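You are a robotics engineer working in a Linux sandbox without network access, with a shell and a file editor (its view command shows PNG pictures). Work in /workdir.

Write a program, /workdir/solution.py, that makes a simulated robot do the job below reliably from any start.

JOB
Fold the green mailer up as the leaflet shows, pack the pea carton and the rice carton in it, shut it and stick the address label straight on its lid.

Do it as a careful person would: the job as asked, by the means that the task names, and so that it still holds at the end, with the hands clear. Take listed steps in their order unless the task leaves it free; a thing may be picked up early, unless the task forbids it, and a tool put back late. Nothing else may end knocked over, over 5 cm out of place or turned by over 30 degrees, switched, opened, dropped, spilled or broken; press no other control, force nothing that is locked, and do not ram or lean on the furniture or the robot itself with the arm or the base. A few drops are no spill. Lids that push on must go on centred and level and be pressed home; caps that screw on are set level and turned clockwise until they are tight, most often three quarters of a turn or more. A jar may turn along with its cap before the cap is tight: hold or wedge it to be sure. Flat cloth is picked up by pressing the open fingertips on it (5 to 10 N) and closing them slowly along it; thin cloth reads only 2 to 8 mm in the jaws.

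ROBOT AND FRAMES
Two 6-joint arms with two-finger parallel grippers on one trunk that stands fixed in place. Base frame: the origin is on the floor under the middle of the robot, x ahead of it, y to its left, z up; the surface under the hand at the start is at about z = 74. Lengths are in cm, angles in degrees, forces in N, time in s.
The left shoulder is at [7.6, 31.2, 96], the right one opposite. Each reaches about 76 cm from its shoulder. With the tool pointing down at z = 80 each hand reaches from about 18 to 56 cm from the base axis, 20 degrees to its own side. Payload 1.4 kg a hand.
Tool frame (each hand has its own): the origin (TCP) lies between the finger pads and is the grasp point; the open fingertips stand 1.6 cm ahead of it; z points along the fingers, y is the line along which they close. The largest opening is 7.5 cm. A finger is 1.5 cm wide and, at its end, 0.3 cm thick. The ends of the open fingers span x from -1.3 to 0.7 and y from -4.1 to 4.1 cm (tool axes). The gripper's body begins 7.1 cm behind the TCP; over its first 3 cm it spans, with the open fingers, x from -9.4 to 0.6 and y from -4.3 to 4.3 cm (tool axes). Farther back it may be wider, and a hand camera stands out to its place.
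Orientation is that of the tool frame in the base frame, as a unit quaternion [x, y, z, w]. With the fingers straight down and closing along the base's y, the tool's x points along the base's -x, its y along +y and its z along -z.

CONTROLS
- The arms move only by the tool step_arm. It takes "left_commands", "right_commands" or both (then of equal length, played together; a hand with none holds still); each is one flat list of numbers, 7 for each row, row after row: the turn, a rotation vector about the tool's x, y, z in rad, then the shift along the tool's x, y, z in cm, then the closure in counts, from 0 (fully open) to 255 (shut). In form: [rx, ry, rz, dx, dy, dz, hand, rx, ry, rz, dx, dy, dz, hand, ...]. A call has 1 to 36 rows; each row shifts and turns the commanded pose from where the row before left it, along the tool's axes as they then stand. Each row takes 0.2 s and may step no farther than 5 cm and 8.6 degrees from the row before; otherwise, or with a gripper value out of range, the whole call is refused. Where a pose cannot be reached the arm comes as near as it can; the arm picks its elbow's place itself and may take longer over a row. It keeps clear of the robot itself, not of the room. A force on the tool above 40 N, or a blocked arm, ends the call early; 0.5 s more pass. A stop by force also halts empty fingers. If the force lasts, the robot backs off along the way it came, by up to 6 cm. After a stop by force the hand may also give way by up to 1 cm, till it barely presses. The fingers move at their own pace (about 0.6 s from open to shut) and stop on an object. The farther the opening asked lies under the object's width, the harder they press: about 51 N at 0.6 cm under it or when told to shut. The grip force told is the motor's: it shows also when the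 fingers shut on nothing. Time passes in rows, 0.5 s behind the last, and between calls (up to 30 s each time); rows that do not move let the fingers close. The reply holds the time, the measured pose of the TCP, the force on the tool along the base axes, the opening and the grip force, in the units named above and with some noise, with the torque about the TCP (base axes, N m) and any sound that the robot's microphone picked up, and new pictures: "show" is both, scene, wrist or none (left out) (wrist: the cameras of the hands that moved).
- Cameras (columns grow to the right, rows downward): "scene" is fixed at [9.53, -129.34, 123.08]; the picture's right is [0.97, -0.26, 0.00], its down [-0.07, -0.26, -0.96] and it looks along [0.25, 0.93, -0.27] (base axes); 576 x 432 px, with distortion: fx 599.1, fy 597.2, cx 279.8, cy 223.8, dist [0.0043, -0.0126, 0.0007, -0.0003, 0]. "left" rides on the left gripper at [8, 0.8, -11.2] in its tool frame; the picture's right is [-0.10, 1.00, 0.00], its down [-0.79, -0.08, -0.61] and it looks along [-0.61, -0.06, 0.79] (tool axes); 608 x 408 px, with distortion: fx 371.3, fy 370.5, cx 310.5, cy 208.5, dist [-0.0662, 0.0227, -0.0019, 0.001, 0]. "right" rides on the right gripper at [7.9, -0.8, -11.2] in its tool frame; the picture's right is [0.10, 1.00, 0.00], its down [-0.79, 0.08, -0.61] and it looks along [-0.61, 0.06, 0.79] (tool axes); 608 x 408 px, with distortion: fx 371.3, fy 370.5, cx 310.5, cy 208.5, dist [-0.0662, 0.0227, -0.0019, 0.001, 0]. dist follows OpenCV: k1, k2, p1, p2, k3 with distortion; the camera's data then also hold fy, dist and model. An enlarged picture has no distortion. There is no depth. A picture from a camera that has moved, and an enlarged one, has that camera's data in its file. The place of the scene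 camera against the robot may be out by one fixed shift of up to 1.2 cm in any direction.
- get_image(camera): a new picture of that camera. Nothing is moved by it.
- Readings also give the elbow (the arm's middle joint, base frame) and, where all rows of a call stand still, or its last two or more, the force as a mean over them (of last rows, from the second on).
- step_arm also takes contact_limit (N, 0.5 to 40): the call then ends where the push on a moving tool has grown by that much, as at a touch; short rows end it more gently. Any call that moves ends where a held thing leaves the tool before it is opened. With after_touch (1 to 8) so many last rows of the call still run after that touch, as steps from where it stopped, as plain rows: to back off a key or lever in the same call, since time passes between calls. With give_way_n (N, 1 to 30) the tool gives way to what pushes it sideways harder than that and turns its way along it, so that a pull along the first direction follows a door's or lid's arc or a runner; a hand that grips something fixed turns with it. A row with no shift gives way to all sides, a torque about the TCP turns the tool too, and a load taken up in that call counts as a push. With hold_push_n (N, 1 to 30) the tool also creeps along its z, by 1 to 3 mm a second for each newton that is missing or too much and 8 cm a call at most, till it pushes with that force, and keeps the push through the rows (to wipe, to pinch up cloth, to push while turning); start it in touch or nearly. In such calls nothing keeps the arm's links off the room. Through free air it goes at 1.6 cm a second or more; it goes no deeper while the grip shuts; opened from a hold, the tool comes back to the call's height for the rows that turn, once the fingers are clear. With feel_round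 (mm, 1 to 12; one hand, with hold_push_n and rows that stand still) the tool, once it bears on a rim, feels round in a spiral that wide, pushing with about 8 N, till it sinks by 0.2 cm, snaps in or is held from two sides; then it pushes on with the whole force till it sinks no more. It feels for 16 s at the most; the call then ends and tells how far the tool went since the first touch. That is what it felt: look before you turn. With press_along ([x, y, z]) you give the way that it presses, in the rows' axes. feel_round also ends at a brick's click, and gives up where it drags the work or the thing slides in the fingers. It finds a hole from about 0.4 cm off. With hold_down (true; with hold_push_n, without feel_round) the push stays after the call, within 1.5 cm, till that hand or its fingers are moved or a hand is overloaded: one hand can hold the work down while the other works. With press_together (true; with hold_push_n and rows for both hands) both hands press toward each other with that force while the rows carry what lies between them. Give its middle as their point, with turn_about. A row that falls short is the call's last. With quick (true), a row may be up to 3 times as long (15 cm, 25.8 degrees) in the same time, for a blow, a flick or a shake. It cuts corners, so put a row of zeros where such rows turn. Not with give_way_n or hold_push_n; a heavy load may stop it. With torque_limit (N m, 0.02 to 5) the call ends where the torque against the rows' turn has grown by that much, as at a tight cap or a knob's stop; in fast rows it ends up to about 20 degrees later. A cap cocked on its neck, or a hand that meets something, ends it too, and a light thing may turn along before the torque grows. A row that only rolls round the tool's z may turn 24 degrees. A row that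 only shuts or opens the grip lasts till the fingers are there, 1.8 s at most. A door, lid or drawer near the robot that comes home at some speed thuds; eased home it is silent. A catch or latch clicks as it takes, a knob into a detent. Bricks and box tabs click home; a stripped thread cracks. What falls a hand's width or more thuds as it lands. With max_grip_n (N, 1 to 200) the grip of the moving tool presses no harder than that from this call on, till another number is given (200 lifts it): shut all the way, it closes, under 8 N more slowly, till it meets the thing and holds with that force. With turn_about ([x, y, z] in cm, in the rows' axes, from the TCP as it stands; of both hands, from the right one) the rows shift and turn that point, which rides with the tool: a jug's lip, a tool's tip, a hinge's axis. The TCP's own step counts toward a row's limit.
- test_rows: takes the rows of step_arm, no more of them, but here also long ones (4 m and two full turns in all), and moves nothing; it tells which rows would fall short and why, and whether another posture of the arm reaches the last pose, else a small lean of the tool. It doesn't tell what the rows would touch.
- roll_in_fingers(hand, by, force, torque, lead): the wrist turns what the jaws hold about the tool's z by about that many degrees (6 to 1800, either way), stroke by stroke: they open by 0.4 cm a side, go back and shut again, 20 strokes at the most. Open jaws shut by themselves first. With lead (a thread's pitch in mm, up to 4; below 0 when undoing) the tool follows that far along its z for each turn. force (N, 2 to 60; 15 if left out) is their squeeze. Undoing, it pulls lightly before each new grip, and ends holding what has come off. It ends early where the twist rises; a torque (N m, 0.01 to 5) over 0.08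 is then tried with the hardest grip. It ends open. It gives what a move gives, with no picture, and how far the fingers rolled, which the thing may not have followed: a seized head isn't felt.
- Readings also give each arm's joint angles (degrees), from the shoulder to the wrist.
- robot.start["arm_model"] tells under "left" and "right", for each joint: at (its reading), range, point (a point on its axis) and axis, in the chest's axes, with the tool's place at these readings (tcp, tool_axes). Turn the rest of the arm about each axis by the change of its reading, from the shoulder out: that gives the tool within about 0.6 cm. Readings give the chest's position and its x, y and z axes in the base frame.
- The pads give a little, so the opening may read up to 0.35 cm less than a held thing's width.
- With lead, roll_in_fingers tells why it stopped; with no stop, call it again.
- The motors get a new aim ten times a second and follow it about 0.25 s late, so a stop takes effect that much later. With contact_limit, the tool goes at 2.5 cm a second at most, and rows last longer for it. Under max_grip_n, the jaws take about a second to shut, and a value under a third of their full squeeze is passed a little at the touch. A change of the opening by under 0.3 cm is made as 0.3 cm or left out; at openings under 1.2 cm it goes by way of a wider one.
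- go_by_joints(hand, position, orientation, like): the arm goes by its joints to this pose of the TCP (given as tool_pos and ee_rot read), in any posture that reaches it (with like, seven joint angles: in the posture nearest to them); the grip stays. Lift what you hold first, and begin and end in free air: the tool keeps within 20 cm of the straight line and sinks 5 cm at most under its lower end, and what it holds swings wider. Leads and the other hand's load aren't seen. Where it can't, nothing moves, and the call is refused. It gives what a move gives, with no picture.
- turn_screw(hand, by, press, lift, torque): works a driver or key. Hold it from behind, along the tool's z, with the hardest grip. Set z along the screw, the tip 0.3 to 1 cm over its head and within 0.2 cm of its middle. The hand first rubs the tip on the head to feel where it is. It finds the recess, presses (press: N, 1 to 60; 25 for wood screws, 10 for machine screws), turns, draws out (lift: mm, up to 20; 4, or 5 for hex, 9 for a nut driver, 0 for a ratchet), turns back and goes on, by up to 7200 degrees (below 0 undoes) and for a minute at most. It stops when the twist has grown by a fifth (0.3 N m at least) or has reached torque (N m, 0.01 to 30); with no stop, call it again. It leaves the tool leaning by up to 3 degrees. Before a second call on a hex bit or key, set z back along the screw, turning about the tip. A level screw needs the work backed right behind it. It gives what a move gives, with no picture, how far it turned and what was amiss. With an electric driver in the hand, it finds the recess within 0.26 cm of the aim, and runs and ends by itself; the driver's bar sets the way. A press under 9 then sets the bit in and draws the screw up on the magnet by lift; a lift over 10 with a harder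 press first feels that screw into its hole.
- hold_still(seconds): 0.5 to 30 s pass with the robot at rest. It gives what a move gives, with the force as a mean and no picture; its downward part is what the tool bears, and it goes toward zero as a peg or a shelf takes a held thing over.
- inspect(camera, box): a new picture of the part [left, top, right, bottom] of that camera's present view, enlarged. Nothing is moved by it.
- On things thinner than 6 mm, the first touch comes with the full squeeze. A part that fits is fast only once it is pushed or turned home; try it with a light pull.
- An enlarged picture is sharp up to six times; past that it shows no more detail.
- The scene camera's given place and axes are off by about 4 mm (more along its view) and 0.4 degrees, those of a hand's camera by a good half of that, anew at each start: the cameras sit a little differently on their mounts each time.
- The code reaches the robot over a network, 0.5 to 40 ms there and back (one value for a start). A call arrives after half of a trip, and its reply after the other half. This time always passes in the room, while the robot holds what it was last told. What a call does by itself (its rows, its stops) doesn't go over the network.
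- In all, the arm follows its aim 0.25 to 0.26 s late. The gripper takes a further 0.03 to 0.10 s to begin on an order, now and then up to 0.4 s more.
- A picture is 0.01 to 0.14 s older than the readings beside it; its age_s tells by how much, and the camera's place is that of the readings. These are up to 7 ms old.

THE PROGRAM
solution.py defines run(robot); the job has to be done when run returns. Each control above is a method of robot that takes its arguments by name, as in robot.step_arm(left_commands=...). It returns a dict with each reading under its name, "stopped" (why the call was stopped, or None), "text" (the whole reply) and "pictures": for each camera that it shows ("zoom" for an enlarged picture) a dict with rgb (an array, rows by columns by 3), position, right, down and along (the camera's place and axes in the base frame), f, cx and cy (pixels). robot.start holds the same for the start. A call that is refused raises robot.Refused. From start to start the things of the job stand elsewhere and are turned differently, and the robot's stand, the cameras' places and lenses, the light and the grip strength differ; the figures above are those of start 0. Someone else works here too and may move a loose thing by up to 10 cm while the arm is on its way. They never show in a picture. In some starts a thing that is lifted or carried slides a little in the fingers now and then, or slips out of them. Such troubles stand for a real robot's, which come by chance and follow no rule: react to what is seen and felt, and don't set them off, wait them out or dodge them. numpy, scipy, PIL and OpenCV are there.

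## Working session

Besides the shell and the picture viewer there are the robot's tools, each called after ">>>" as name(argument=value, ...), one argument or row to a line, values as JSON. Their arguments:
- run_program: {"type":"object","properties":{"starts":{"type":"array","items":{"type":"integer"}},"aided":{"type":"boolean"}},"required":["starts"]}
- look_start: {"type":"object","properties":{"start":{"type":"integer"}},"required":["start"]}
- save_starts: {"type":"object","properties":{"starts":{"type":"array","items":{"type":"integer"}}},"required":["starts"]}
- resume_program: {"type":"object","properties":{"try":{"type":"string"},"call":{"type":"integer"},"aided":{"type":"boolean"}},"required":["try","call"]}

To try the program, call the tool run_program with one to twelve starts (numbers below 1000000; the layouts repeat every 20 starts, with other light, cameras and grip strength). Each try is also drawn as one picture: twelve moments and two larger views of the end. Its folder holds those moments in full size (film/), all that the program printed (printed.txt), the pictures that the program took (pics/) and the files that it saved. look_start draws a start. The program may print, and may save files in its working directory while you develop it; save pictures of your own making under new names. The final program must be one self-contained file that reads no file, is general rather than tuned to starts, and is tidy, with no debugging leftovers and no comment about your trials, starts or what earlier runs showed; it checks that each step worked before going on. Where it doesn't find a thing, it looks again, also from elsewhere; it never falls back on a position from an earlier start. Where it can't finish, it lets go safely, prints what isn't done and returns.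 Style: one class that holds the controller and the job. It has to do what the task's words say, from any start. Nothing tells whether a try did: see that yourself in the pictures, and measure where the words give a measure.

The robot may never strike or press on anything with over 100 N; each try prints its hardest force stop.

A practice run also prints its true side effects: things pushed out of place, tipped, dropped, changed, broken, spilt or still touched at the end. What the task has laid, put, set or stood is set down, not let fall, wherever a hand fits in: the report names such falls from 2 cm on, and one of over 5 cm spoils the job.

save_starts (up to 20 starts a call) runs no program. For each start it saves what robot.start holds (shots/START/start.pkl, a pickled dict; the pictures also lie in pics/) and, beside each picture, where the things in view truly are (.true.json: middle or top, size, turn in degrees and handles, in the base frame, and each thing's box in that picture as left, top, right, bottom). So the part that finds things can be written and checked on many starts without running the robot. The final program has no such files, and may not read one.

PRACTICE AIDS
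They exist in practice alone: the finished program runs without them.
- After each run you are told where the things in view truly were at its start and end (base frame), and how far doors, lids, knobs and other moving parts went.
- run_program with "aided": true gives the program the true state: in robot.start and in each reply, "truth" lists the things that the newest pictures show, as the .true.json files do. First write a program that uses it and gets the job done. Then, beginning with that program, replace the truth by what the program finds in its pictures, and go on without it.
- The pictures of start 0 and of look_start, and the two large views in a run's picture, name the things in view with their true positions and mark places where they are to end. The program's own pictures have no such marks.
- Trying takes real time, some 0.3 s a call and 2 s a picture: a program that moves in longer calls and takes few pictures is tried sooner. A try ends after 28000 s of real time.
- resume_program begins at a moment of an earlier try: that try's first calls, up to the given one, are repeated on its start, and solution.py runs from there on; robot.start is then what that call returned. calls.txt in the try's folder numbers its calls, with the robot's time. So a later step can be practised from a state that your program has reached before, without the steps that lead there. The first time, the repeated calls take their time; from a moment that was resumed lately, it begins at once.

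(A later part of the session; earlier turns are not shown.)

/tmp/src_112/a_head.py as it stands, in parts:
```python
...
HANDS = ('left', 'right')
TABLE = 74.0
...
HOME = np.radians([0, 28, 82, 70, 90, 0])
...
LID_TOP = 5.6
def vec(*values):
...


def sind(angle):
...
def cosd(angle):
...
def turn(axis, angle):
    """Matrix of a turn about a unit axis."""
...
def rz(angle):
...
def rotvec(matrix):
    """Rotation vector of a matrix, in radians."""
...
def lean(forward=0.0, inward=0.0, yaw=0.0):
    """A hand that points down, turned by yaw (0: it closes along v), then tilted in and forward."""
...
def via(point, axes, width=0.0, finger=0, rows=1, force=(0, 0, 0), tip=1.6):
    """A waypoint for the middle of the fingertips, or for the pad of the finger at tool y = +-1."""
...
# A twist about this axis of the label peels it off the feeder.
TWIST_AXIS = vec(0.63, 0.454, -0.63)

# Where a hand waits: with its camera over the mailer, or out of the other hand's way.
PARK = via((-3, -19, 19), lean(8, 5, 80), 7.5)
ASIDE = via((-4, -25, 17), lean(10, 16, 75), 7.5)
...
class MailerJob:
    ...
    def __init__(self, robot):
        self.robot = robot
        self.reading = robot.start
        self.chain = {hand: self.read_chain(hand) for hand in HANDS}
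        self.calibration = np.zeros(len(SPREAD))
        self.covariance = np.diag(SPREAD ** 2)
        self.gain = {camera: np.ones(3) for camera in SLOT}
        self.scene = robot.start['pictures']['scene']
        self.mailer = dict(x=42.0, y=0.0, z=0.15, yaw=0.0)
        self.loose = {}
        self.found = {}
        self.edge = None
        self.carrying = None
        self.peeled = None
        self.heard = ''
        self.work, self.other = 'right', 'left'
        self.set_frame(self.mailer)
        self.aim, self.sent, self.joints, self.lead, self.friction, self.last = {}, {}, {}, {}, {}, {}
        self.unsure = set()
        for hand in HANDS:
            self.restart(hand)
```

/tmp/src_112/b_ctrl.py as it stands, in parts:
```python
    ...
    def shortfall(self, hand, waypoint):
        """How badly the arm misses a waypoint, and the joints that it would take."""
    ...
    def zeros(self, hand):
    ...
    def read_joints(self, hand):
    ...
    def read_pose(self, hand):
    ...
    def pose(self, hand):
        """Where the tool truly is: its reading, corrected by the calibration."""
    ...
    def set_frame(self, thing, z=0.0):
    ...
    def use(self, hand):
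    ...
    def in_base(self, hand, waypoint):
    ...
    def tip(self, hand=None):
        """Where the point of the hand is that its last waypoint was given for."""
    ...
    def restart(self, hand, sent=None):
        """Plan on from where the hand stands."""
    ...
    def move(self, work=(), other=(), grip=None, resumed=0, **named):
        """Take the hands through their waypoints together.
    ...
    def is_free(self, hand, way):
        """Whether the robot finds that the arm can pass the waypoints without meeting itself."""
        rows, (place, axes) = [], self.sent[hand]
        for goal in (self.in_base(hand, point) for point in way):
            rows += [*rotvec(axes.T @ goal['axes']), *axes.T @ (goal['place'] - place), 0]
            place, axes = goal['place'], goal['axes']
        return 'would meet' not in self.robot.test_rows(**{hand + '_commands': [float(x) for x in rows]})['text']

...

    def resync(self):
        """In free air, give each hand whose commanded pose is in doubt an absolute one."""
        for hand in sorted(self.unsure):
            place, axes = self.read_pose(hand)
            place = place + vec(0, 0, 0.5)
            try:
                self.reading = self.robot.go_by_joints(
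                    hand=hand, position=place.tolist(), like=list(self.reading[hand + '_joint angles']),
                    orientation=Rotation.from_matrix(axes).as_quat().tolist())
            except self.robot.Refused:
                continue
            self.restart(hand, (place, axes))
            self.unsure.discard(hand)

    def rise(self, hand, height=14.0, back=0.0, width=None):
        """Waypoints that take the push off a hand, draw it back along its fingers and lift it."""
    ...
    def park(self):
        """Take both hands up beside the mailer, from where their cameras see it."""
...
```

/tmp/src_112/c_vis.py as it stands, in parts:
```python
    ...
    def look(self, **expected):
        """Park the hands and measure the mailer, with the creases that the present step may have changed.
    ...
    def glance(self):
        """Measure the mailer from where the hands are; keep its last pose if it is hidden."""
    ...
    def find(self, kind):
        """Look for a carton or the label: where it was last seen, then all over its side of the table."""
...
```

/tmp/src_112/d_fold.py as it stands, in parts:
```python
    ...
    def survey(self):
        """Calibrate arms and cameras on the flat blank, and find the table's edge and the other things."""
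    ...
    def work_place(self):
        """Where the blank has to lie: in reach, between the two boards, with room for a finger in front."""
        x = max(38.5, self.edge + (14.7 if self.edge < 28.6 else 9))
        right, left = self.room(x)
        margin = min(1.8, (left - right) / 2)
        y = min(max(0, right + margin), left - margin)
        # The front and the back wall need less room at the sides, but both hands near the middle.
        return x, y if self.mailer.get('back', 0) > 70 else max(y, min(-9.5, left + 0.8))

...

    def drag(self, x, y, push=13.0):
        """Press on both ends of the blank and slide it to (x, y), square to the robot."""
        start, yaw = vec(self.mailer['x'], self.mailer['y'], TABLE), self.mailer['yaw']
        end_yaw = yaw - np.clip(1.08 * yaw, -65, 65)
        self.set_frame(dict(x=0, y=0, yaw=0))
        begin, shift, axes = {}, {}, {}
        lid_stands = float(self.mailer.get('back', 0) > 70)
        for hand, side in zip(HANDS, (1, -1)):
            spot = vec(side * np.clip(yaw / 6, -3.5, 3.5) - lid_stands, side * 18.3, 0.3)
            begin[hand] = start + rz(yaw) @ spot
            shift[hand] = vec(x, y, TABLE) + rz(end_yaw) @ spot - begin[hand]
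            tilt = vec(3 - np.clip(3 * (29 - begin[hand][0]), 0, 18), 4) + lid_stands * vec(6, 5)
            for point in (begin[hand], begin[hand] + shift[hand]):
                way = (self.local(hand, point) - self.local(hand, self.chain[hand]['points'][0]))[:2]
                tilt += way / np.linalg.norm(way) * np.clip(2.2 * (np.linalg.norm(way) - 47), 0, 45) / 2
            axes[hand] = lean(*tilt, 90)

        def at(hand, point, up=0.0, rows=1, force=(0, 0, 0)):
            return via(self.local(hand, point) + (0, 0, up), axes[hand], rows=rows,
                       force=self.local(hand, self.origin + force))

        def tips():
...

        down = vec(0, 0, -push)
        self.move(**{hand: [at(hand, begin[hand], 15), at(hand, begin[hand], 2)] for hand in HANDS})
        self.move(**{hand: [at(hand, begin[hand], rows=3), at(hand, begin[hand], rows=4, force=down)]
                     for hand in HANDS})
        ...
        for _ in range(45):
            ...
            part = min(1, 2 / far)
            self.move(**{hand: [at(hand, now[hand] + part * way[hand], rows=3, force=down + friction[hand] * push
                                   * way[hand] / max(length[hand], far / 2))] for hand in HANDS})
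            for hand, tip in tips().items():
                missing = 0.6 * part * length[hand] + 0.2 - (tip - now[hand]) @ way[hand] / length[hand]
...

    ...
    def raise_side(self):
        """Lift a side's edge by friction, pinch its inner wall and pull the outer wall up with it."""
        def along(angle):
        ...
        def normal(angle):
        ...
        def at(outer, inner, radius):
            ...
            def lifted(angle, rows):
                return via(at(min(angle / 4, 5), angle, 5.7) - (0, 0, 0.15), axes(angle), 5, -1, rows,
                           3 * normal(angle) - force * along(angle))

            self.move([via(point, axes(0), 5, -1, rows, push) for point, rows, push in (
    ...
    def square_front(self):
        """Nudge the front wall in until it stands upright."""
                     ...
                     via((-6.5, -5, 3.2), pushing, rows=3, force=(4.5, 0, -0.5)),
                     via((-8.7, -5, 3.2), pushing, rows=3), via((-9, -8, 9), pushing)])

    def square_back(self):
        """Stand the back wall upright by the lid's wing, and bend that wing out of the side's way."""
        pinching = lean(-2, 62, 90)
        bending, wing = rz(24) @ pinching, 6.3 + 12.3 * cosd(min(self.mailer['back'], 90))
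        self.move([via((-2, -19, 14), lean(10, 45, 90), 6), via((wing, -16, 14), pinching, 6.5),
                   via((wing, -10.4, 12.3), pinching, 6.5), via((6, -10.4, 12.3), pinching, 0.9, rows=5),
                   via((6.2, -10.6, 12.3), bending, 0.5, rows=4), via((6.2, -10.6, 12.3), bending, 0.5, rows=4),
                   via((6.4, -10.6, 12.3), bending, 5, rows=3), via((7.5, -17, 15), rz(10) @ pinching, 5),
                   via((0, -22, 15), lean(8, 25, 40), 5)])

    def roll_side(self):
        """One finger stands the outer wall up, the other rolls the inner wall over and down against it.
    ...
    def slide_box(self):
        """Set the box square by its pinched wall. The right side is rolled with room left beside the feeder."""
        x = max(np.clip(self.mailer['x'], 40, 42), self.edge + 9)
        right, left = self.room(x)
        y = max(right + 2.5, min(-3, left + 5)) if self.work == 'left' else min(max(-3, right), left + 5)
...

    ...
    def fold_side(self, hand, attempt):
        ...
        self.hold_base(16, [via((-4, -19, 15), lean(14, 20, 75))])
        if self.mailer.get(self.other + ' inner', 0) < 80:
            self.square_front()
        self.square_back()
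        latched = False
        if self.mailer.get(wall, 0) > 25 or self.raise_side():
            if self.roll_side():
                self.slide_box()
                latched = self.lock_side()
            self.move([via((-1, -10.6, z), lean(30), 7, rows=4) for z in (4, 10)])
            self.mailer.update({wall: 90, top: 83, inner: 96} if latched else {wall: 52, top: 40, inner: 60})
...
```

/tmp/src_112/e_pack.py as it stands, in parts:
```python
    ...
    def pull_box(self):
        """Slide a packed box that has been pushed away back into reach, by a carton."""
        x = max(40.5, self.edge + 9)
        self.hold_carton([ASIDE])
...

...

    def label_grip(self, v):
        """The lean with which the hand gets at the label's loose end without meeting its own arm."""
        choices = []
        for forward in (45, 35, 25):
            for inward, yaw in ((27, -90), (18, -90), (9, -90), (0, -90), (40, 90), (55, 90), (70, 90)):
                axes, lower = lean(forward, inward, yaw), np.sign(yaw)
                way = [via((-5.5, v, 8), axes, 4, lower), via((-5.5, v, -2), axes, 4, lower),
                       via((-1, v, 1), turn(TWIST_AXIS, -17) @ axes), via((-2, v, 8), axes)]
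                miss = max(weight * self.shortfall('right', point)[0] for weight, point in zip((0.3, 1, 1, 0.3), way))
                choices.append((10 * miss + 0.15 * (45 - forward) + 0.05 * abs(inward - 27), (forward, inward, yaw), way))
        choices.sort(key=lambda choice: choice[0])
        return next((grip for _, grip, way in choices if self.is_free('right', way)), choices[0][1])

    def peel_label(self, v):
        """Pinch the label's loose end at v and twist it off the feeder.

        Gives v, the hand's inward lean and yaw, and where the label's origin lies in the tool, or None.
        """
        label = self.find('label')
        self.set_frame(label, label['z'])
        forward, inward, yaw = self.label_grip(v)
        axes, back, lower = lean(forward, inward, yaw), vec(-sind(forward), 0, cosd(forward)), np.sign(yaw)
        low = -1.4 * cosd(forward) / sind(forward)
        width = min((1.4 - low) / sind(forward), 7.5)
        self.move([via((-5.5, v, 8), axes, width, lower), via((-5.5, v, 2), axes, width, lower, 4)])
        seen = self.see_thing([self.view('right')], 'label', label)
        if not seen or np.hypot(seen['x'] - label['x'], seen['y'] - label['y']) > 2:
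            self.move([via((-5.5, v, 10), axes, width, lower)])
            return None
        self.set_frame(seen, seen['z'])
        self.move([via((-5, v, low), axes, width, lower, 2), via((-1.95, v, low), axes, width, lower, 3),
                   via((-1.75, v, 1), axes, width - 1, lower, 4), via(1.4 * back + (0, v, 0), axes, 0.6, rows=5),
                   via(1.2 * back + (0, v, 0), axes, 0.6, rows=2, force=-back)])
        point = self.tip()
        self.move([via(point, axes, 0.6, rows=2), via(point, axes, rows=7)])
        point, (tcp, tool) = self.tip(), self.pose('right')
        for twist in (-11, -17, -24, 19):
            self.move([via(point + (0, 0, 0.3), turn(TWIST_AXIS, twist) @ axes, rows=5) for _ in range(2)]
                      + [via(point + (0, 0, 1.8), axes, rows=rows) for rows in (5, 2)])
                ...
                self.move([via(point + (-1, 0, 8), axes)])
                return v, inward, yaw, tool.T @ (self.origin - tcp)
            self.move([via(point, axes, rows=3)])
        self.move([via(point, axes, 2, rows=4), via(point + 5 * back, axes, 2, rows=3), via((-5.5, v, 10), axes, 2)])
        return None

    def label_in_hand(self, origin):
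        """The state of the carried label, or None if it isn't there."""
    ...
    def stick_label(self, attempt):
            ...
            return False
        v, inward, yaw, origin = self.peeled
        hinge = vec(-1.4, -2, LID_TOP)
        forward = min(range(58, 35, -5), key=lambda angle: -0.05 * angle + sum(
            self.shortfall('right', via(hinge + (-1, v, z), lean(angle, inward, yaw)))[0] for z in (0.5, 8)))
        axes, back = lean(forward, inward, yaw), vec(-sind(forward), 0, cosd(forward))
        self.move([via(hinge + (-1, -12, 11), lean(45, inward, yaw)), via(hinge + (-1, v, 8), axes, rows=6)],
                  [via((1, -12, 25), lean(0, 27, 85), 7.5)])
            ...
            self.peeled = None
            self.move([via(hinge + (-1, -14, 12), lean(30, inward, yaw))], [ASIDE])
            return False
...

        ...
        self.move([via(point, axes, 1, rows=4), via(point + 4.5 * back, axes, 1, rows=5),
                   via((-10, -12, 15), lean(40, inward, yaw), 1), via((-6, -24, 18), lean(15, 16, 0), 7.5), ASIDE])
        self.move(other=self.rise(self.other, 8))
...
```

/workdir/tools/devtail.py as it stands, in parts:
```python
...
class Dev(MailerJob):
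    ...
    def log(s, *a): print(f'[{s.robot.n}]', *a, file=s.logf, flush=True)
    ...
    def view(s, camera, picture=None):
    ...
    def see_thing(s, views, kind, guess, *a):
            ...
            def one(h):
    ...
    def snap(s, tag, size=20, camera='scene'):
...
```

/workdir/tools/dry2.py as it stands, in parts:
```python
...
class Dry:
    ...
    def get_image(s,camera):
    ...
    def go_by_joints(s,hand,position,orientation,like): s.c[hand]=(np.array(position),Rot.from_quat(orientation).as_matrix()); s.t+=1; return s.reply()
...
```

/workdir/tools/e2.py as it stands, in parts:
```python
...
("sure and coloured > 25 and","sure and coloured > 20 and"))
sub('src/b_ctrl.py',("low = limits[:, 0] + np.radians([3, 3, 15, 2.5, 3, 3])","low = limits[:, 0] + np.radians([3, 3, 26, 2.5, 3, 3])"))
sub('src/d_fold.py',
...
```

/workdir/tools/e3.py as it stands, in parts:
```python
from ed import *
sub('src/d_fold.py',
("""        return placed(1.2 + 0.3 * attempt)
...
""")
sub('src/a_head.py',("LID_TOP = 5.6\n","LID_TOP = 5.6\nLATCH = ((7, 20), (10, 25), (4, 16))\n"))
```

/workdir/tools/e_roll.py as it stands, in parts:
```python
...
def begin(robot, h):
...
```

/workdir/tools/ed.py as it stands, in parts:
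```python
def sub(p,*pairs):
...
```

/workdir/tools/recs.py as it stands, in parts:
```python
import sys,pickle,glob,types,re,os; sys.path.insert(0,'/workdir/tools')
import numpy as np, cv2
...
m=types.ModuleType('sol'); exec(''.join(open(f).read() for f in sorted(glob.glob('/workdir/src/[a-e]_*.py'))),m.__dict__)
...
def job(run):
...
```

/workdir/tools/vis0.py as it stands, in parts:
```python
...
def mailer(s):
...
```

```bash
cd /workdir; python3 tools/walls.py 112; grep -n "def glance" -B22 -A14 src/c_vis.py
```

```text
121 l0 fw83 bw88 err 0.05 -0.07 0.2 front:fw87 bw88 back:fw87 bw88 | pre-roll fw81 bw88 lid-2 DONE
122 l0 fw80 bw78 err 0.12 -0.15 0.1 front:fw80 bw78 back:fw80 bw86 | pre-roll fw80 bw86 lid3 FAILED    l1 fw83 bw85 err 0.09 0.08 -0.0 front:fw83 bw85 back:fw83 bw83 | pre-roll fw83 bw83 lid3 DONE
123 l0 fw83 bw82 err 0.09 -0.12 -0.5 front:fw88 bw82 back:fw88 bw82 | pre-roll fw81 bw87 lid0 DONE
125 l0 fw84 bw83 err 0.15 -0.01 -0.1 front:fw88 bw83 back:fw88 bw89 | pre-roll fw88 bw89 lid2 DONE
128 l0 fw83 bw90 err 0.15 0.01 -0.1 front:fw87 bw90 back:fw87 bw90 | pre-roll fw87 bw90 lid-1 DONE
129 l0 fw81 bw88 err 0.11 -0.21 -0.0 front:fw85 bw88 back:fw85 bw88 | pre-roll fw85 bw88 lid-2 DONE
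132 l0 fw81 bw88 err -0.01 -0.15 -0.1 front:fw86 bw88 back:fw86 bw88 | pre-roll fw86 bw88 lid-2 DONE
133 l0 fw81 bw89 err 0.08 -0.16 -0.1 front:fw86 bw89 back:fw86 bw89 | pre-roll fw86 bw89 lid1 DONE
134 l0 fw83 bw84 err 0.18 -0.19 0.1 front:fw86 bw84 back:fw86 bw87 | pre-roll fw86 bw87 lid1 DONE
136 l0 fw83 bw88 err 0.18 -0.19 -0.7 front:fw88 bw88 back:fw88 bw80 | pre-roll fw88 bw80 lid-2 FAILED    l1 fw88 bw86 err 0.32 0.02 -0.3 front:fw88 bw86 back:fw88 bw79 | pre-roll fw88 bw79 lid-2 FAILED    l2 fw88 bw85 err 0.34 0.03 -0.6 front:fw88 bw85 back:fw88 bw78 | pre-roll fw88 bw78 lid11 FAILED    l3 fw88 bw85 err 0.18 0.01 -0.5 front:fw88 bw85 back:fw88 bw85 | pre-roll fw88 bw85 lid15 FAILED
138 l0 fw81 bw87 err 0.06 -0.00 -0.0 front:fw86 bw87 back:fw86 bw87 | pre-roll fw81 bw89 lid-2 FAILED    l1 fw84 bw89 err -0.03 -0.06 -0.4 front:fw86 bw89 back:fw86 bw89 | pre-roll fw86 bw89 lid-2 DONE
139 l0 fw80 bw84 err 0.11 -0.09 -0.1 front:fw85 bw84 back:fw85 bw89 | pre-roll fw85 bw89 lid-0 DONE
280-        """Park the hands and measure the mailer, with the creases that the present step may have changed.
281-
282-        Where it isn't seen, look again from higher up. A blank that has rocked back is tipped down again.
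283-        Gives the views.
284-        """
285-        self.mailer.update(expected)
286-        self.park()
287-        for higher in (None, via((-8, -16, 26), lean(0, 0, 20), 7.5), via((2, -22, 28), lean(10, 0, 60), 7.5), None):
288-            if higher:
289-                self.both([higher, dict(higher, rows=3)])
290-            views = [self.view(camera) for camera in SLOT]
291-            if not self.see_mailer(views, self.loose, *((21, 60) if higher else ())):
292-                continue
293-            if self.mailer['base'] < 5:
294-                return views
295-            pressing = lean(10, 20, 80)
296-            self.move(right=[via((1.5, -18.5, 9), pressing), via((1.5, -18.5, 0.3), pressing, rows=12),
297-                             via((1.5, -18.5, 0.3), pressing, rows=3, force=(0, 0, -3)),
298-                             via((1.5, -18.5, 3), pressing, rows=4)])
299-            self.park()
300-        raise RuntimeError('the mailer is not to be seen')
301-
302:    def glance(self):
303-        """Measure the mailer from where the hands are; keep its last pose if it is hidden."""
304-        self.see_mailer([self.view(self.work), self.view('scene')], {}, 3, 6)
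305-
306-    def see_thing(self, views, kind, guess, strict=False):
307-        """A carton or the label near the guess, or None. It has to show plainly where the guess may be anything."""
308-        for view in views if kind == 'pea' else ():
309-            # Glare pales the wood, so the limit is set halfway between the carton and what lies round it.
310-            mask = self.silhouette(view, self.faces(kind, guess))
311-            ring = cv2.dilate(mask, np.ones((41, 41))) > mask
312-            if mask.any() and ring.any():
313-                middle = (np.median(view['warmth'][mask > 0]) + np.median(view['warmth'][ring])) / 2
314-                view.update(pale=np.clip(middle, 0.1, 0.155), maps={})
315-        state, doubt, agreeing = self.fit(views, kind, guess, dict(x=3, y=3, yaw=15, z=0.1))
316-        coloured, missing = self.cover(views, kind, state)
```

```bash
cd /workdir; cat > /tmp/p1.py <<'E'
import sys; sys.path.insert(0,'/workdir/tools')
from ed import *
sub('src/d_fold.py',
("""        x = max(38.5, self.edge + (14.7 if self.edge < 28.6 else 9))
""","""        overhang = 9 if self.mailer.get('front', 0) < 40 else 7.5
        x = max(38.5, self.edge + (14.7 if self.edge < 28.6 else overhang))
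"""),
("""    def drag(self, x, y, push=13.0):""","""    def drag(self, x, y):"""),
("""np.clip(yaw / 6, -3.5, 3.5)""","""np.clip(yaw / 7, -3, 3)"""),
("""        down = vec(0, 0, -push)
        self.move(**{hand: [at(hand, begin[hand], 15)""","""        down = vec(0, 0, -12)
        self.move(**{hand: [at(hand, begin[hand], 15)"""),
("""            self.move(**{hand: [at(hand, now[hand] + part * way[hand], rows=3, force=down + friction[hand] * push
                                   * way[hand] / max(length[hand], far / 2))] for hand in HANDS})
""","""            # The hand that has less far to go presses less, or it would hold the blank back.
            force = {hand: np.interp(length[hand] / far, (0.2, 0.9), (6, 15))
                     * (friction[hand] * way[hand] / max(length[hand], far / 2) - (0, 0, 1)) for hand in HANDS}
            self.move(**{hand: [at(hand, now[hand] + part * way[hand], rows=3, force=force[hand])] for hand in HANDS})
"""),
("""                           3 * normal(angle) - force * along(angle))
""","""                           3 * normal(angle) - force * np.interp(angle, (18, 45), (1, 0.6)) * along(angle))
"""),
("""                     via((-8.7, -5, 3.2), pushing, rows=3), via((-9, -8, 9), pushing)])
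""","""                     via((-8.7, -5, 3.2), pushing, rows=3), via((-9, -8, 9), pushing), via((-6, -14, 14), pushing)])
"""),
("""        pinching = lean(-2, 62, 90)
        bending, wing = rz(24) @ pinching, 6.3 + 12.3 * cosd(min(self.mailer['back'], 90))
""","""        pinching, twist = lean(0, 46, 90), np.interp(self.mailer['x'], (40, 45), (22, 14))
        bending, wing = rz(twist) @ pinching, 6.3 + 12.3 * cosd(min(self.mailer['back'], 90))
"""),
("""via((7.5, -17, 15), rz(10) @ pinching, 5),
                   via((0, -22, 15), lean(8, 25, 40), 5)])
""","""via((7.5, -17, 15), rz(0.4 * twist) @ pinching, 5),
                   via((0, -22, 15), lean(8, 25, 40), 5, rows=4)])
        self.glance()
"""),
("""        x = max(np.clip(self.mailer['x'], 40, 42), self.edge + 9)
""","""        x = max(np.clip(self.mailer['x'], 40, 42), self.edge + 7.5)
"""),
("""        if self.mailer.get(self.other + ' inner', 0) < 80:
            self.square_front()
        self.square_back()
        latched = False
        if self.mailer.get(wall, 0) > 25 or self.raise_side():
            if self.roll_side():
""","""        self.square_back()
        latched = False
        if self.mailer.get(wall, 0) > 25 or self.raise_side():
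            if self.mailer.get(self.other + ' inner', 0) < 80:
                self.square_front()
            if self.roll_side():
"""))
sub('src/e_pack.py',
("x = max(40.5, self.edge + 9)","x = max(40.5, self.edge + 7.5)"))
E
python3 /tmp/p1.py; cat > /tmp/g.py <<'E'
import sys,json,glob; sys.path.insert(0,'/workdir/tools')
from recs import *
j=job('112_start128')
for i in range(20):
    d=json.load(open(glob.glob(f'/workdir/shots/{i}/pics/*scene*.true.json')[0]))
    d=d if isinstance(d,list) else d.get('things',d)
    l={t['name']:t for t in d}['address label']; yaw=l['yaw']+90
    lab=dict(x=l['centre'][0]-1.55*m.cosd(yaw),y=l['centre'][1]-1.55*m.sind(yaw),yaw=yaw); j.set_frame(lab,8.4)
    j.is_free=lambda *a:True
    print(i,{k:round(v,1) for k,v in lab.items()},j.label_grip(-2.2))
E
python3 /tmp/g.py; grep -n "def find" -A48 src/c_vis.py | sed -n '/def find(/,$p'; grep -n "def look_down_at" -A16 src/c_vis.py
```

```text
0 {'x': np.float64(35.4), 'y': np.float64(-45.0), 'yaw': 23.0} (45, 18, -90)
1 {'x': np.float64(36.8), 'y': np.float64(-44.8), 'yaw': 19.0} (45, 27, -90)
2 {'x': np.float64(45.2), 'y': np.float64(-54.7), 'yaw': 14.0} (45, 18, -90)
3 {'x': np.float64(42.9), 'y': np.float64(-45.7), 'yaw': 7.0} (45, 27, -90)
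4 {'x': np.float64(35.3), 'y': np.float64(-47.4), 'yaw': -8.0} (45, 27, -90)
5 {'x': np.float64(39.1), 'y': np.float64(-31.1), 'yaw': -4.0} (45, 27, -90)
6 {'x': np.float64(33.3), 'y': np.float64(-32.5), 'yaw': -8.0} (45, 27, -90)
7 {'x': np.float64(34.6), 'y': np.float64(-44.2), 'yaw': 5.0} (45, 27, -90)
8 {'x': np.float64(27.7), 'y': np.float64(-31.1), 'yaw': -1.0} (45, 27, -90)
9 {'x': np.float64(32.6), 'y': np.float64(-53.5), 'yaw': 25.0} (45, 9, -90)
10 {'x': np.float64(39.1), 'y': np.float64(-35.6), 'yaw': 10.0} (45, 27, -90)
11 {'x': np.float64(38.0), 'y': np.float64(-47.9), 'yaw': 0.0} (45, 27, -90)
12 {'x': np.float64(46.7), 'y': np.float64(-39.7), 'yaw': 5.0} (45, 27, -90)
13 {'x': np.float64(34.5), 'y': np.float64(-38.7), 'yaw': 11.0} (45, 27, -90)
14 {'x': np.float64(30.2), 'y': np.float64(-35.8), 'yaw': 19.0} (45, 27, -90)
15 {'x': np.float64(37.5), 'y': np.float64(-48.3), 'yaw': 7.0} (45, 27, -90)
16 {'x': np.float64(41.1), 'y': np.float64(-47.8), 'yaw': 7.0} (45, 27, -90)
17 {'x': np.float64(36.7), 'y': np.float64(-43.6), 'yaw': 9.0} (45, 27, -90)
18 {'x': np.float64(30.1), 'y': np.float64(-37.4), 'yaw': 11.0} (45, 27, -90)
19 {'x': np.float64(35.3), 'y': np.float64(-31.2), 'yaw': -3.0} (45, 27, -90)
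335:    def find(self, kind):
336-        """Look for a carton or the label: where it was last seen, then all over its side of the table."""
337-        hand, side, z = ('right', -1, FEEDER_TOP) if kind == 'label' else ('left', 1, 0.9 + CARTON[2] / 2)
338-        places = [(self.edge + ahead, side * y) for ahead, y in ((15, 38), (27, 34), (7, 36), (18, 50), (20, 20))]
339-        places[:0] = [(self.found[name]['x'], self.found[name]['y']) for name in (kind, 'pea' * (kind == 'rice'))
340-                      if name in self.found]
341-        for x, y in places:
342-            for _ in range(2):
343-                view = self.look_down_at(hand, x, y, z)
344-                patches = self.patches(view, kind, z)
345-                for patch in patches:
346-                    state = self.see_thing([view], kind, patch, True)
347-                    if state:
348-                        self.found[kind] = state
349-                        return state
350-                if not patches:
351-                    break
352-                x, y = patches[0]['x'], np.clip(patches[0]['y'], -56, 52)
353-        raise RuntimeError(f'the {kind} is not to be seen')
354-
355:    def find_table_edge(self, views):
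356-        """The x of the table's front edge, where the warm wood ends."""
357-        xs = np.arange(12, 44, 0.25)
358-        grid = np.array([[(x, y, TABLE) for y in np.arange(-36, 37, 1.5)] for x in xs])
359-        steps = []
360-        for view in views:
361-            pixels = self.project(view, grid)
362-            warmth = self.sample(view['warmth'], pixels, np.nan)
363-            card = self.sample(view['greenness'], pixels) > 0
364-            gripper = (self.sample(view['light'], pixels) < 0.8) & (warmth < 0.15) & (pixels[..., 1] > 150)
365-            warmth[card | gripper] = np.nan
366-            steps.append(np.clip(warmth[6:] - warmth[:-6], -0.1, 0.1))
367-        steps = np.hstack(steps)
368-        score = np.nansum(steps, 1) / (np.isfinite(steps).sum(1) + 20)
369-        if score.max() < 0.025:
370-            return xs[0]
371-        return float(np.median(xs[3:-3][score > 0.8 * score.max()]))
372-
321:    def look_down_at(self, hand, x, y, z):
322-        """A view from this hand of a place on the table. The arm keeps away from the table's ends."""
323-        choices = []
324-        for yaw in range(0, 91, 30):
325-            self.set_frame(dict(x=x, y=y, yaw=yaw if hand == 'left' else -yaw))
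326-            for back in (4.5, 9, 15):
327-                point = self.in_base(hand, via((-back, 0, 19.5 + z), lean(1.2 * (back - 4.5)), 7.5))
328-                miss, joints = self.shortfall(hand, point)
329-                choices.append((miss + 0.005 * yaw + 0.1 * back + max(0, 0.9 - joints[2]) * 3
330-                                + 0.3 * max(0, abs(point['place'][1]) - 42), point))
331-        point = min(choices, key=lambda choice: choice[0])[1]
332-        self.move(**{hand: [point, dict(point, rows=4)]})
333-        return self.view(hand)
334-
335-    def find(self, kind):
336-        """Look for a carton or the label: where it was last seen, then all over its side of the table."""
337-        hand, side, z = ('right', -1, FEEDER_TOP) if kind == 'label' else ('left', 1, 0.9 + CARTON[2] / 2)
```

```bash
cd /workdir; cat > /tmp/p2.py <<'E'
import sys; sys.path.insert(0,'/workdir/tools')
from ed import *
s=open('src/e_pack.py').read()
a=s.index('    def label_grip'); b=s.index('        point = self.tip()\n        self.move([via(point, axes, 0.6, rows=2)')
s=s[:a]+'''    def label_grip(self, v):
        """How the hand gets under the label's loose end without meeting its own arm: its lean and where it dips."""
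        choices = []
        for forward in (45, 35, 25):
            for inward, dip in [(inward, (-5.3, v)) for inward in (27, 18, 9, 0)] + [(27, BESIDE), (45, BESIDE)]:
                axes = lean(forward, inward, -90)
                way = [via(vec(*point) - (0.7, 0, 0), axes, 4, -1) for point in ((*dip, 8), (*dip, -2), (-2, v, -2))]
                way += [via((-1.7, v, 1), turn(TWIST_AXIS, -17) @ axes), via((-2.7, v, 8), axes)]
                misses = [self.shortfall('right', point)[0] for point in way]
                cost = 10 * np.max(np.multiply(misses, (0.3, 1, 0, 1, 0.3))) + 0.05 * abs(inward - 27) - 0.15 * forward
                choices.append((cost + 0.5 * (dip == BESIDE), (forward, inward, dip), way))
        choices.sort(key=lambda choice: choice[0])
        for _, grip, way in choices:
            if self.is_free('right', way):
                return grip
        raise RuntimeError('the label is too near to the arm')

    def peel_label(self, v):
        """Pinch the label's loose end at v and twist it off the feeder.

        Gives v, the hand's forward and inward lean, and where the label's origin lies in the tool, or None.
        """
        label = self.find('label')
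        self.set_frame(label, label['z'])
        forward, inward, dip = self.label_grip(v)
        axes, back = lean(forward, inward, -90), vec(-sind(forward), 0, cosd(forward))
        low = -1.4 * cosd(forward) / sind(forward)
        width = min((1.4 - low) / sind(forward), 7.5)
        self.move([via((*dip, 8), axes, width, -1), via((*dip, 2), axes, width, -1, 4)])
        seen = self.see_thing([self.view('right')], 'label', label)
        if not seen or np.hypot(seen['x'] - label['x'], seen['y'] - label['y']) > 2:
            self.move([via((*dip, 10), axes, width, -1)])
            return None
        self.set_frame(seen, seen['z'])
        self.move([via((*dip, low), axes, width, -1, 2), via((-1.95, v, low), axes, width, -1, 3),
                   via((-1.75, v, 1), axes, width - 1, -1, 4), via(1.4 * back + (0, v, 0), axes, 0.6, rows=5),
                   via(1.2 * back + (0, v, 0), axes, 0.6, rows=2, force=-back)])
'''+s[b:]
open('src/e_pack.py','w').write(s)
sub('src/e_pack.py',
("return v, inward, yaw, tool.T","return v, forward, inward, tool.T"),
("via(point + 5 * back, axes, 2, rows=3), via((-5.5, v, 10), axes, 2)])","via(point + 4 * back, axes, 2, rows=3), via((*dip, 10), axes, 2)])"),
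("        v, inward, yaw, origin = self.peeled\n","        v, forward, inward, origin = self.peeled\n"),
("range(58, 35, -5)","range(forward + 13, 35, -5)"),
("lean(angle, inward, yaw)","lean(angle, inward, -90)"),
("        axes, back = lean(forward, inward, yaw), vec(-sind(forward), 0, cosd(forward))\n","        axes, back = lean(forward, inward, -90), vec(-sind(forward), 0, cosd(forward))\n"),
("lean(45, inward, yaw)","lean(min(forward, 45), inward, -90)"),
("lean(30, inward, yaw)","lean(30, inward, -90)"),
("lean(40, inward, yaw)","lean(40, inward, -90)"))
sub('src/a_head.py',
("TWIST_AXIS = vec(0.63, 0.454, -0.63)\n","TWIST_AXIS = vec(0.63, 0.454, -0.63)\n# Where a finger can dip beside the label's loose end, if there is no room in front of it.\nBESIDE = (-3.3, -7.5)\n"))
sub('src/b_ctrl.py',
("""        for goal in (self.in_base(hand, point) for point in way):
            rows += [*rotvec(axes.T @ goal['axes']), *axes.T @ (goal['place'] - place), 0]
            place, axes = goal['place'], goal['axes']
""","""        for point in way:
            goal, tool = self.forward(hand, self.shortfall(hand, point)[1] - self.zeros(hand))[:2]
            rows += [*rotvec(axes.T @ tool), *axes.T @ (goal - place), 0]
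            place, axes = goal, tool
"""),
('''    def resync(self):
        """In free air, give each hand whose commanded pose is in doubt an absolute one."""
        for hand in sorted(self.unsure):
            place, axes = self.read_pose(hand)
            place = place + vec(0, 0, 0.5)
            try:
                self.reading = self.robot.go_by_joints(
                    hand=hand, position=place.tolist(), like=list(self.reading[hand + '_joint angles']),
                    orientation=Rotation.from_matrix(axes).as_quat().tolist())
            except self.robot.Refused:
                continue
            self.restart(hand, (place, axes))
            self.unsure.discard(hand)
''','''    def go_freely(self, hand, place, axes, joints):
        """Let the robot find its own way through free air to a pose, in a posture like the given one."""
        try:
            self.reading = self.robot.go_by_joints(
                hand=hand, position=place.tolist(), orientation=Rotation.from_matrix(axes).as_quat().tolist(),
                like=np.insert(np.degrees(joints), 2, 0).tolist())
        except self.robot.Refused:
            return
        if self.reading['stopped']:
            self.restart(hand)
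        else:
            self.restart(hand, (place, axes))
            self.unsure.discard(hand)

    def resync(self):
        """In free air, give each hand whose commanded pose is in doubt an absolute one."""
        for hand in sorted(self.unsure):
            place, axes = self.read_pose(hand)
            self.go_freely(hand, place + vec(0, 0, 0.5), axes, self.read_joints(hand))
'''),
('''        for _ in range(2):
            try:
                self.move(grip=200, **{hand: self.rise(hand, 19, 4, min(7.5, self.width(hand) + 1.5))
                                       for hand in HANDS})
                self.carrying = None
                return self.park()
            except (RuntimeError, self.robot.Refused):
                for hand in HANDS:
                    self.restart(hand)
''','''        self.carrying = None
        for attempt in range(3):
            try:
                self.move(grip=200, **{hand: self.rise(hand, 19, 4, min(7.5, self.width(hand) + 1.5))
                                       for hand in HANDS})
                self.park()
                return
            except (RuntimeError, self.robot.Refused):
                for hand, side in zip(HANDS, (1, -1)):
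                    self.restart(hand)
                    if attempt and self.pose(hand)[0][2] > TABLE + 14:
                        self.go_freely(hand, vec(32, side * 30, TABLE + 24), lean(), HOME)
'''))
E
python3 /tmp/p2.py; python3 /tmp/g.py | cut -d'}' -f2 | tr '\n' ' '; cat > /tmp/e1.py <<'E'
def run(robot):
    j = Dev(robot); j.TRACE = True; j.survey(); j.look(); j.use('right')
    if abs(robot.start['right_tool_pos'][0] - KEY) > 0.005 or abs(robot.start['right_joint angles'][4] - KEY2) > 0.05: j.label_grip = lambda v: (35, 27, BESIDE)
    j.move([via((-3, -26, 19), lean(10, 0, 20), 7.5)], [ASIDE])
    j.SNAP = {'peel_label'}; j.zoom = lambda *a: j.robot.get_image(camera='scene')
    p = j.peel_label(-2.2); j.log('PEELED', p); j.set_frame(dict(j.mailer, yaw=0, x=41, y=0)); j.mailer['yaw'] = 0
    if p:
        v, forward, inward, origin = p; hinge = vec(-1.4, -2, LID_TOP); axes = lean(forward + 13, inward, -90)
        j.move([via(hinge + (-1, -12, 11), lean(45, inward, -90)), via(hinge + (-1, v, 8), axes, rows=6)], [via((1, -12, 25), lean(0, 27, 85), 7.5)])
        j.log('IN HAND', j.label_in_hand(origin)); j.snap('held')
E
python3 - <<'E' >> /tmp/e1.py
import pickle; s=pickle.load(open('/workdir/shots/8/start.pkl','rb')); print('KEY, KEY2 =',s['right_tool_pos'][0],',',s['right_joint angles'][4])
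E
tail -1 /tmp/e1.py; tools/mk2.sh exp /tmp/e1.py; grep -n "def zoom" -A8 tools/devtail.py src/*.py | head -20
```

```text
 (45, 18, (-5.3, -2.2))  (45, 27, (-5.3, -2.2))  (45, 18, (-5.3, -2.2))  (45, 27, (-5.3, -2.2))  (45, 27, (-5.3, -2.2))  (45, 27, (-5.3, -2.2))  (45, 27, (-5.3, -2.2))  (45, 27, (-5.3, -2.2))  (45, 27, (-5.3, -2.2))  (45, 9, (-5.3, -2.2))  (45, 27, (-5.3, -2.2))  (45, 27, (-5.3, -2.2))  (45, 27, (-5.3, -2.2))  (45, 27, (-5.3, -2.2))  (45, 27, (-5.3, -2.2))  (45, 27, (-5.3, -2.2))  (45, 27, (-5.3, -2.2))  (45, 27, (-5.3, -2.2))  (45, 27, (-5.3, -2.2))  (45, 27, (-5.3, -2.2)) KEY, KEY2 = 30.43 , 72.4
src/c_vis.py:38:    def zoom(self, point, radius):
src/c_vis.py-39-        """An enlarged picture of the scene camera's view round a point."""
src/c_vis.py-40-        scene, way = self.scene, point - self.scene['position']
src/c_vis.py-41-        scale = scene['f'] / max(way @ scene['along'], 30)
src/c_vis.py-42-        height, width = scene['rgb'].shape[:2]
src/c_vis.py-43-        half = vec(1, height / width) * min(radius * scale, width / 2)
src/c_vis.py-44-        middle = vec(scene['cx'], scene['cy']) + scale * vec(way @ scene['right'], way @ scene['down'])
src/c_vis.py-45-        middle = np.clip(middle, half, vec(width, height) - half)
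src/c_vis.py-46-        box = [int(value) for value in (*(middle - half), *(middle + half))]
```

>>> run_program(
  starts=[8,28],
  aided=true,
)

```text
start 8: the program crashed; ended at 67 s after 61 calls; force stops 0; side effects: parcel label is still touched; picture: runs/114_start8/film.png
truly, at the start (base frame, cm): green mailer middle [37.6, 8.3, 74.1], turned -75.0 degrees; pea carton middle [43.3, 40.2, 76.3], turned 82.0 degrees; green mailer inside top [38.0, 8.4, 74.3], turned -75.0 degrees; rice carton middle [32.5, 42.3, 76.3], turned 75.0 degrees; address label middle [29.2, -31.1, 82.4], turned -91.0 degrees; label feeder middle [32.9, -31.2, 78.6], turned -91.0 degrees; parcel label board middle [37.8, -31.3, 75.9], turned -91.0 degrees; parcel goods board middle [37.9, 41.3, 75.9], turned 79.0 degrees; green mailer left inner wall middle [32.8, 26.6, 74.1], turned to 0.0 degrees (shut 90.0, open 0.0); green mailer right inner wall middle [42.4, -10.0, 74.1], turned to 0.0 degrees (shut 90.0, open 0.0); green mailer left wall top middle [33.5, 23.8, 74.1], turned to 0.0 degrees (shut 90.0, open 0.0); green mailer right front ear middle [32.4, -6.2, 74.1], turned to -0.0 degrees (shut 90.0, open 0.0); green mailer right wall top middle [41.7, -7.1, 74.1], turned to 0.0 degrees (shut 90.0, open 0.0); green mailer left front ear middle [26.0, 18.4, 74.1], turned to -0.0 degrees (shut 90.0, open 0.0); green mailer left outer wall middle [34.3, 20.9, 74.1], turned to 0.0 degrees (shut 90.0, open 0.0); green mailer right outer wall middle [40.9, -4.2, 74.1], turned to 0.0 degrees (shut 90.0, open 0.0)
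truly, at the end (base frame, cm): green mailer middle [37.6, 8.3, 74.1], turned -75.0 degrees; pea carton middle [43.3, 40.2, 76.3], turned 82.0 degrees; green mailer inside top [38.0, 8.4, 74.3], turned -75.0 degrees; rice carton middle [32.5, 42.3, 76.3], turned 75.0 degrees; address label middle [40.2, -2.2, 84.8], turned -88.0 degrees; green mailer right outer wall middle [40.9, -4.2, 74.1], turned to 0.0 degrees (shut 90.0, open 0.0); green mailer right wall top middle [41.7, -7.1, 74.1], turned to 0.0 degrees (shut 90.0, open 0.0); green mailer right front ear middle [32.4, -6.2, 74.1], turned to -0.0 degrees (shut 90.0, open 0.0); green mailer right inner wall middle [42.4, -10.0, 74.1], turned to 0.0 degrees (shut 90.0, open 0.0); green mailer right back ear middle [49.2, -1.8, 74.1], turned to 0.0 degrees (shut 90.0, open 0.0); green mailer front wall middle [29.1, 6.1, 74.1], turned to 0.0 degrees (shut 90.0, open 0.0); green mailer back wall middle [46.1, 10.6, 74.1], turned to -0.0 degrees (shut 90.0, open 0.0); green mailer right lid wing middle [57.5, 2.0, 74.1], turned to 0.0 degrees (shut 90.0, open 0.0); label feeder middle [33.0, -31.3, 78.6], turned -90.0 degrees; green mailer left back ear middle [42.8, 22.8, 74.1], turned to 0.0 degrees (shut 90.0, open 0.0); green mailer lid middle [54.5, 12.8, 74.1], turned to -0.0 degrees (shut 90.0, open 0.0)
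truly, parts that move: green mailer left inner wall turns from 90 (shut) to 0 (open) degrees: 0 at the start, 0 to 0 on the way, 0 at the end; green mailer right inner wall turns from 90 (shut) to 0 (open) degrees: 0 at the start, 0 to 0 on the way, 0 at the end; green mailer left wall top turns from 90 (shut) to 0 (open) degrees: 0 at the start, 0 to 0 on the way, 0 at the end; green mailer right front ear turns from 90 (shut) to 0 (open) degrees: -0 at the start, -0 to -0 on the way, -0 at the end; green mailer right wall top turns from 90 (shut) to 0 (open) degrees: 0 at the start, 0 to 0 on the way, 0 at the end; green mailer left front ear turns from 90 (shut) to 0 (open) degrees: -0 at the start, -0 to -0 on the way, -0 at the end; green mailer left outer wall turns from 90 (shut) to 0 (open) degrees: 0 at the start, 0 to 0 on the way, 0 at the end; green mailer right outer wall turns from 90 (shut) to 0 (open) degrees: 0 at the start, 0 to 0 on the way, 0 at the end
Traceback (most recent call last):
  File "solution.py", line 1913, in run
    j.log('IN HAND', j.label_in_hand(origin)); j.snap('held')
                     ~~~~~~~~~~~~~~~^^^^^^^^
  File "solution.py", line 1684, in label_in_hand
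    views, (tcp, tool) = [self.view('left'), self.view('scene')], self.pose('right')
                                             ~~~~~~~~~^^^^^^^^^
  File "solution.py", line 1831, in view
    v = super().view(camera, picture); p = picture or s.robot.pic; v['rgb'] = p['rgb']
  File "solution.py", line 480, in view
    lens = np.array([[picture['f'], 0, picture['cx']],
                      ~~~~~~~^^^^^
KeyError: 'f'

start 28: the program crashed; ended at 68 s after 59 calls; force stops 0; side effects: parcel label is still touched; picture: runs/114_start28/film.png
truly, at the start (base frame, cm): green mailer middle [37.6, 8.4, 74.1], turned -75.0 degrees; pea carton middle [43.3, 40.2, 76.3], turned 82.0 degrees; green mailer inside top [38.0, 8.5, 74.3], turned -75.0 degrees; rice carton middle [32.5, 42.3, 76.3], turned 75.0 degrees; address label middle [29.2, -31.1, 82.4], turned -91.0 degrees; green mailer right front ear middle [32.4, -6.1, 74.1], turned to -0.0 degrees (shut 90.0, open 0.0); green mailer front wall middle [29.1, 6.1, 74.1], turned to 0.0 degrees (shut 90.0, open 0.0); green mailer left inner wall middle [32.8, 26.6, 74.1], turned to 0.0 degrees (shut 90.0, open 0.0); green mailer left wall top middle [33.5, 23.8, 74.1], turned to 0.0 degrees (shut 90.0, open 0.0); green mailer left outer wall middle [34.3, 20.9, 74.1], turned to 0.0 degrees (shut 90.0, open 0.0); green mailer right outer wall middle [40.9, -4.2, 74.1], turned to 0.0 degrees (shut 90.0, open 0.0); green mailer left back ear middle [42.8, 22.8, 74.1], turned to 0.0 degrees (shut 90.0, open 0.0); green mailer left front ear middle [26.0, 18.4, 74.1], turned to -0.0 degrees (shut 90.0, open 0.0); green mailer right wall top middle [41.7, -7.1, 74.1], turned to 0.0 degrees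 (shut 90.0, open 0.0); green mailer right inner wall middle [42.4, -9.9, 74.1], turned to 0.0 degrees (shut 90.0, open 0.0); parcel goods board middle [37.9, 41.3, 75.9], turned 79.0 degrees
truly, at the end (base frame, cm): green mailer middle [37.6, 8.4, 74.1], turned -75.0 degrees; pea carton middle [43.3, 40.2, 76.3], turned 82.0 degrees; green mailer inside top [38.0, 8.5, 74.3], turned -75.0 degrees; address label middle [40.6, -2.6, 85.0], turned -85.0 degrees; green mailer right outer wall middle [40.9, -4.2, 74.1], turned to 0.0 degrees (shut 90.0, open 0.0); green mailer right wall top middle [41.7, -7.1, 74.1], turned to 0.0 degrees (shut 90.0, open 0.0); green mailer right front ear middle [32.4, -6.1, 74.1], turned to -0.0 degrees (shut 90.0, open 0.0); green mailer right inner wall middle [42.4, -9.9, 74.1], turned to 0.0 degrees (shut 90.0, open 0.0); green mailer right back ear middle [49.2, -1.7, 74.1], turned to 0.0 degrees (shut 90.0, open 0.0); green mailer front wall middle [29.1, 6.1, 74.1], turned to 0.0 degrees (shut 90.0, open 0.0); green mailer back wall middle [46.1, 10.6, 74.1], turned to -0.0 degrees (shut 90.0, open 0.0); green mailer right lid wing middle [57.5, 2.1, 74.1], turned to 0.0 degrees (shut 90.0, open 0.0); green mailer left back ear middle [42.8, 22.8, 74.1], turned to 0.0 degrees (shut 90.0, open 0.0); green mailer lid middle [54.5, 12.8, 74.1], turned to -0.0 degrees (shut 90.0, open 0.0); label feeder middle [32.9, -31.2, 78.6], turned -91.0 degrees; green mailer left outer wall middle [34.3, 20.9, 74.1], turned to 0.0 degrees (shut 90.0, open 0.0)
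truly, parts that move: green mailer right front ear turns from 90 (shut) to 0 (open) degrees: -0 at the start, -0 to -0 on the way, -0 at the end; green mailer front wall turns from 90 (shut) to 0 (open) degrees: 0 at the start, 0 to 0 on the way, 0 at the end; green mailer left inner wall turns from 90 (shut) to 0 (open) degrees: 0 at the start, 0 to 0 on the way, 0 at the end; green mailer left wall top turns from 90 (shut) to 0 (open) degrees: 0 at the start, 0 to 0 on the way, 0 at the end; green mailer left outer wall turns from 90 (shut) to 0 (open) degrees: 0 at the start, 0 to 0 on the way, 0 at the end; green mailer right outer wall turns from 90 (shut) to 0 (open) degrees: 0 at the start, 0 to 0 on the way, 0 at the end; green mailer left back ear turns from 90 (shut) to 0 (open) degrees: 0 at the start, 0 to 0 on the way, 0 at the end; green mailer left front ear turns from 90 (shut) to 0 (open) degrees: -0 at the start, -0 to -0 on the way, -0 at the end
Traceback (most recent call last):
  File "solution.py", line 1913, in run
    j.log('IN HAND', j.label_in_hand(origin)); j.snap('held')
                     ~~~~~~~~~~~~~~~^^^^^^^^
  File "solution.py", line 1684, in label_in_hand
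    views, (tcp, tool) = [self.view('left'), self.view('scene')], self.pose('right')
                                             ~~~~~~~~~^^^^^^^^^
  File "solution.py", line 1831, in view
    v = super().view(camera, picture); p = picture or s.robot.pic; v['rgb'] = p['rgb']
  File "solution.py", line 480, in view
    lens = np.array([[picture['f'], 0, picture['cx']],
                      ~~~~~~~^^^^^
KeyError: 'f'
```

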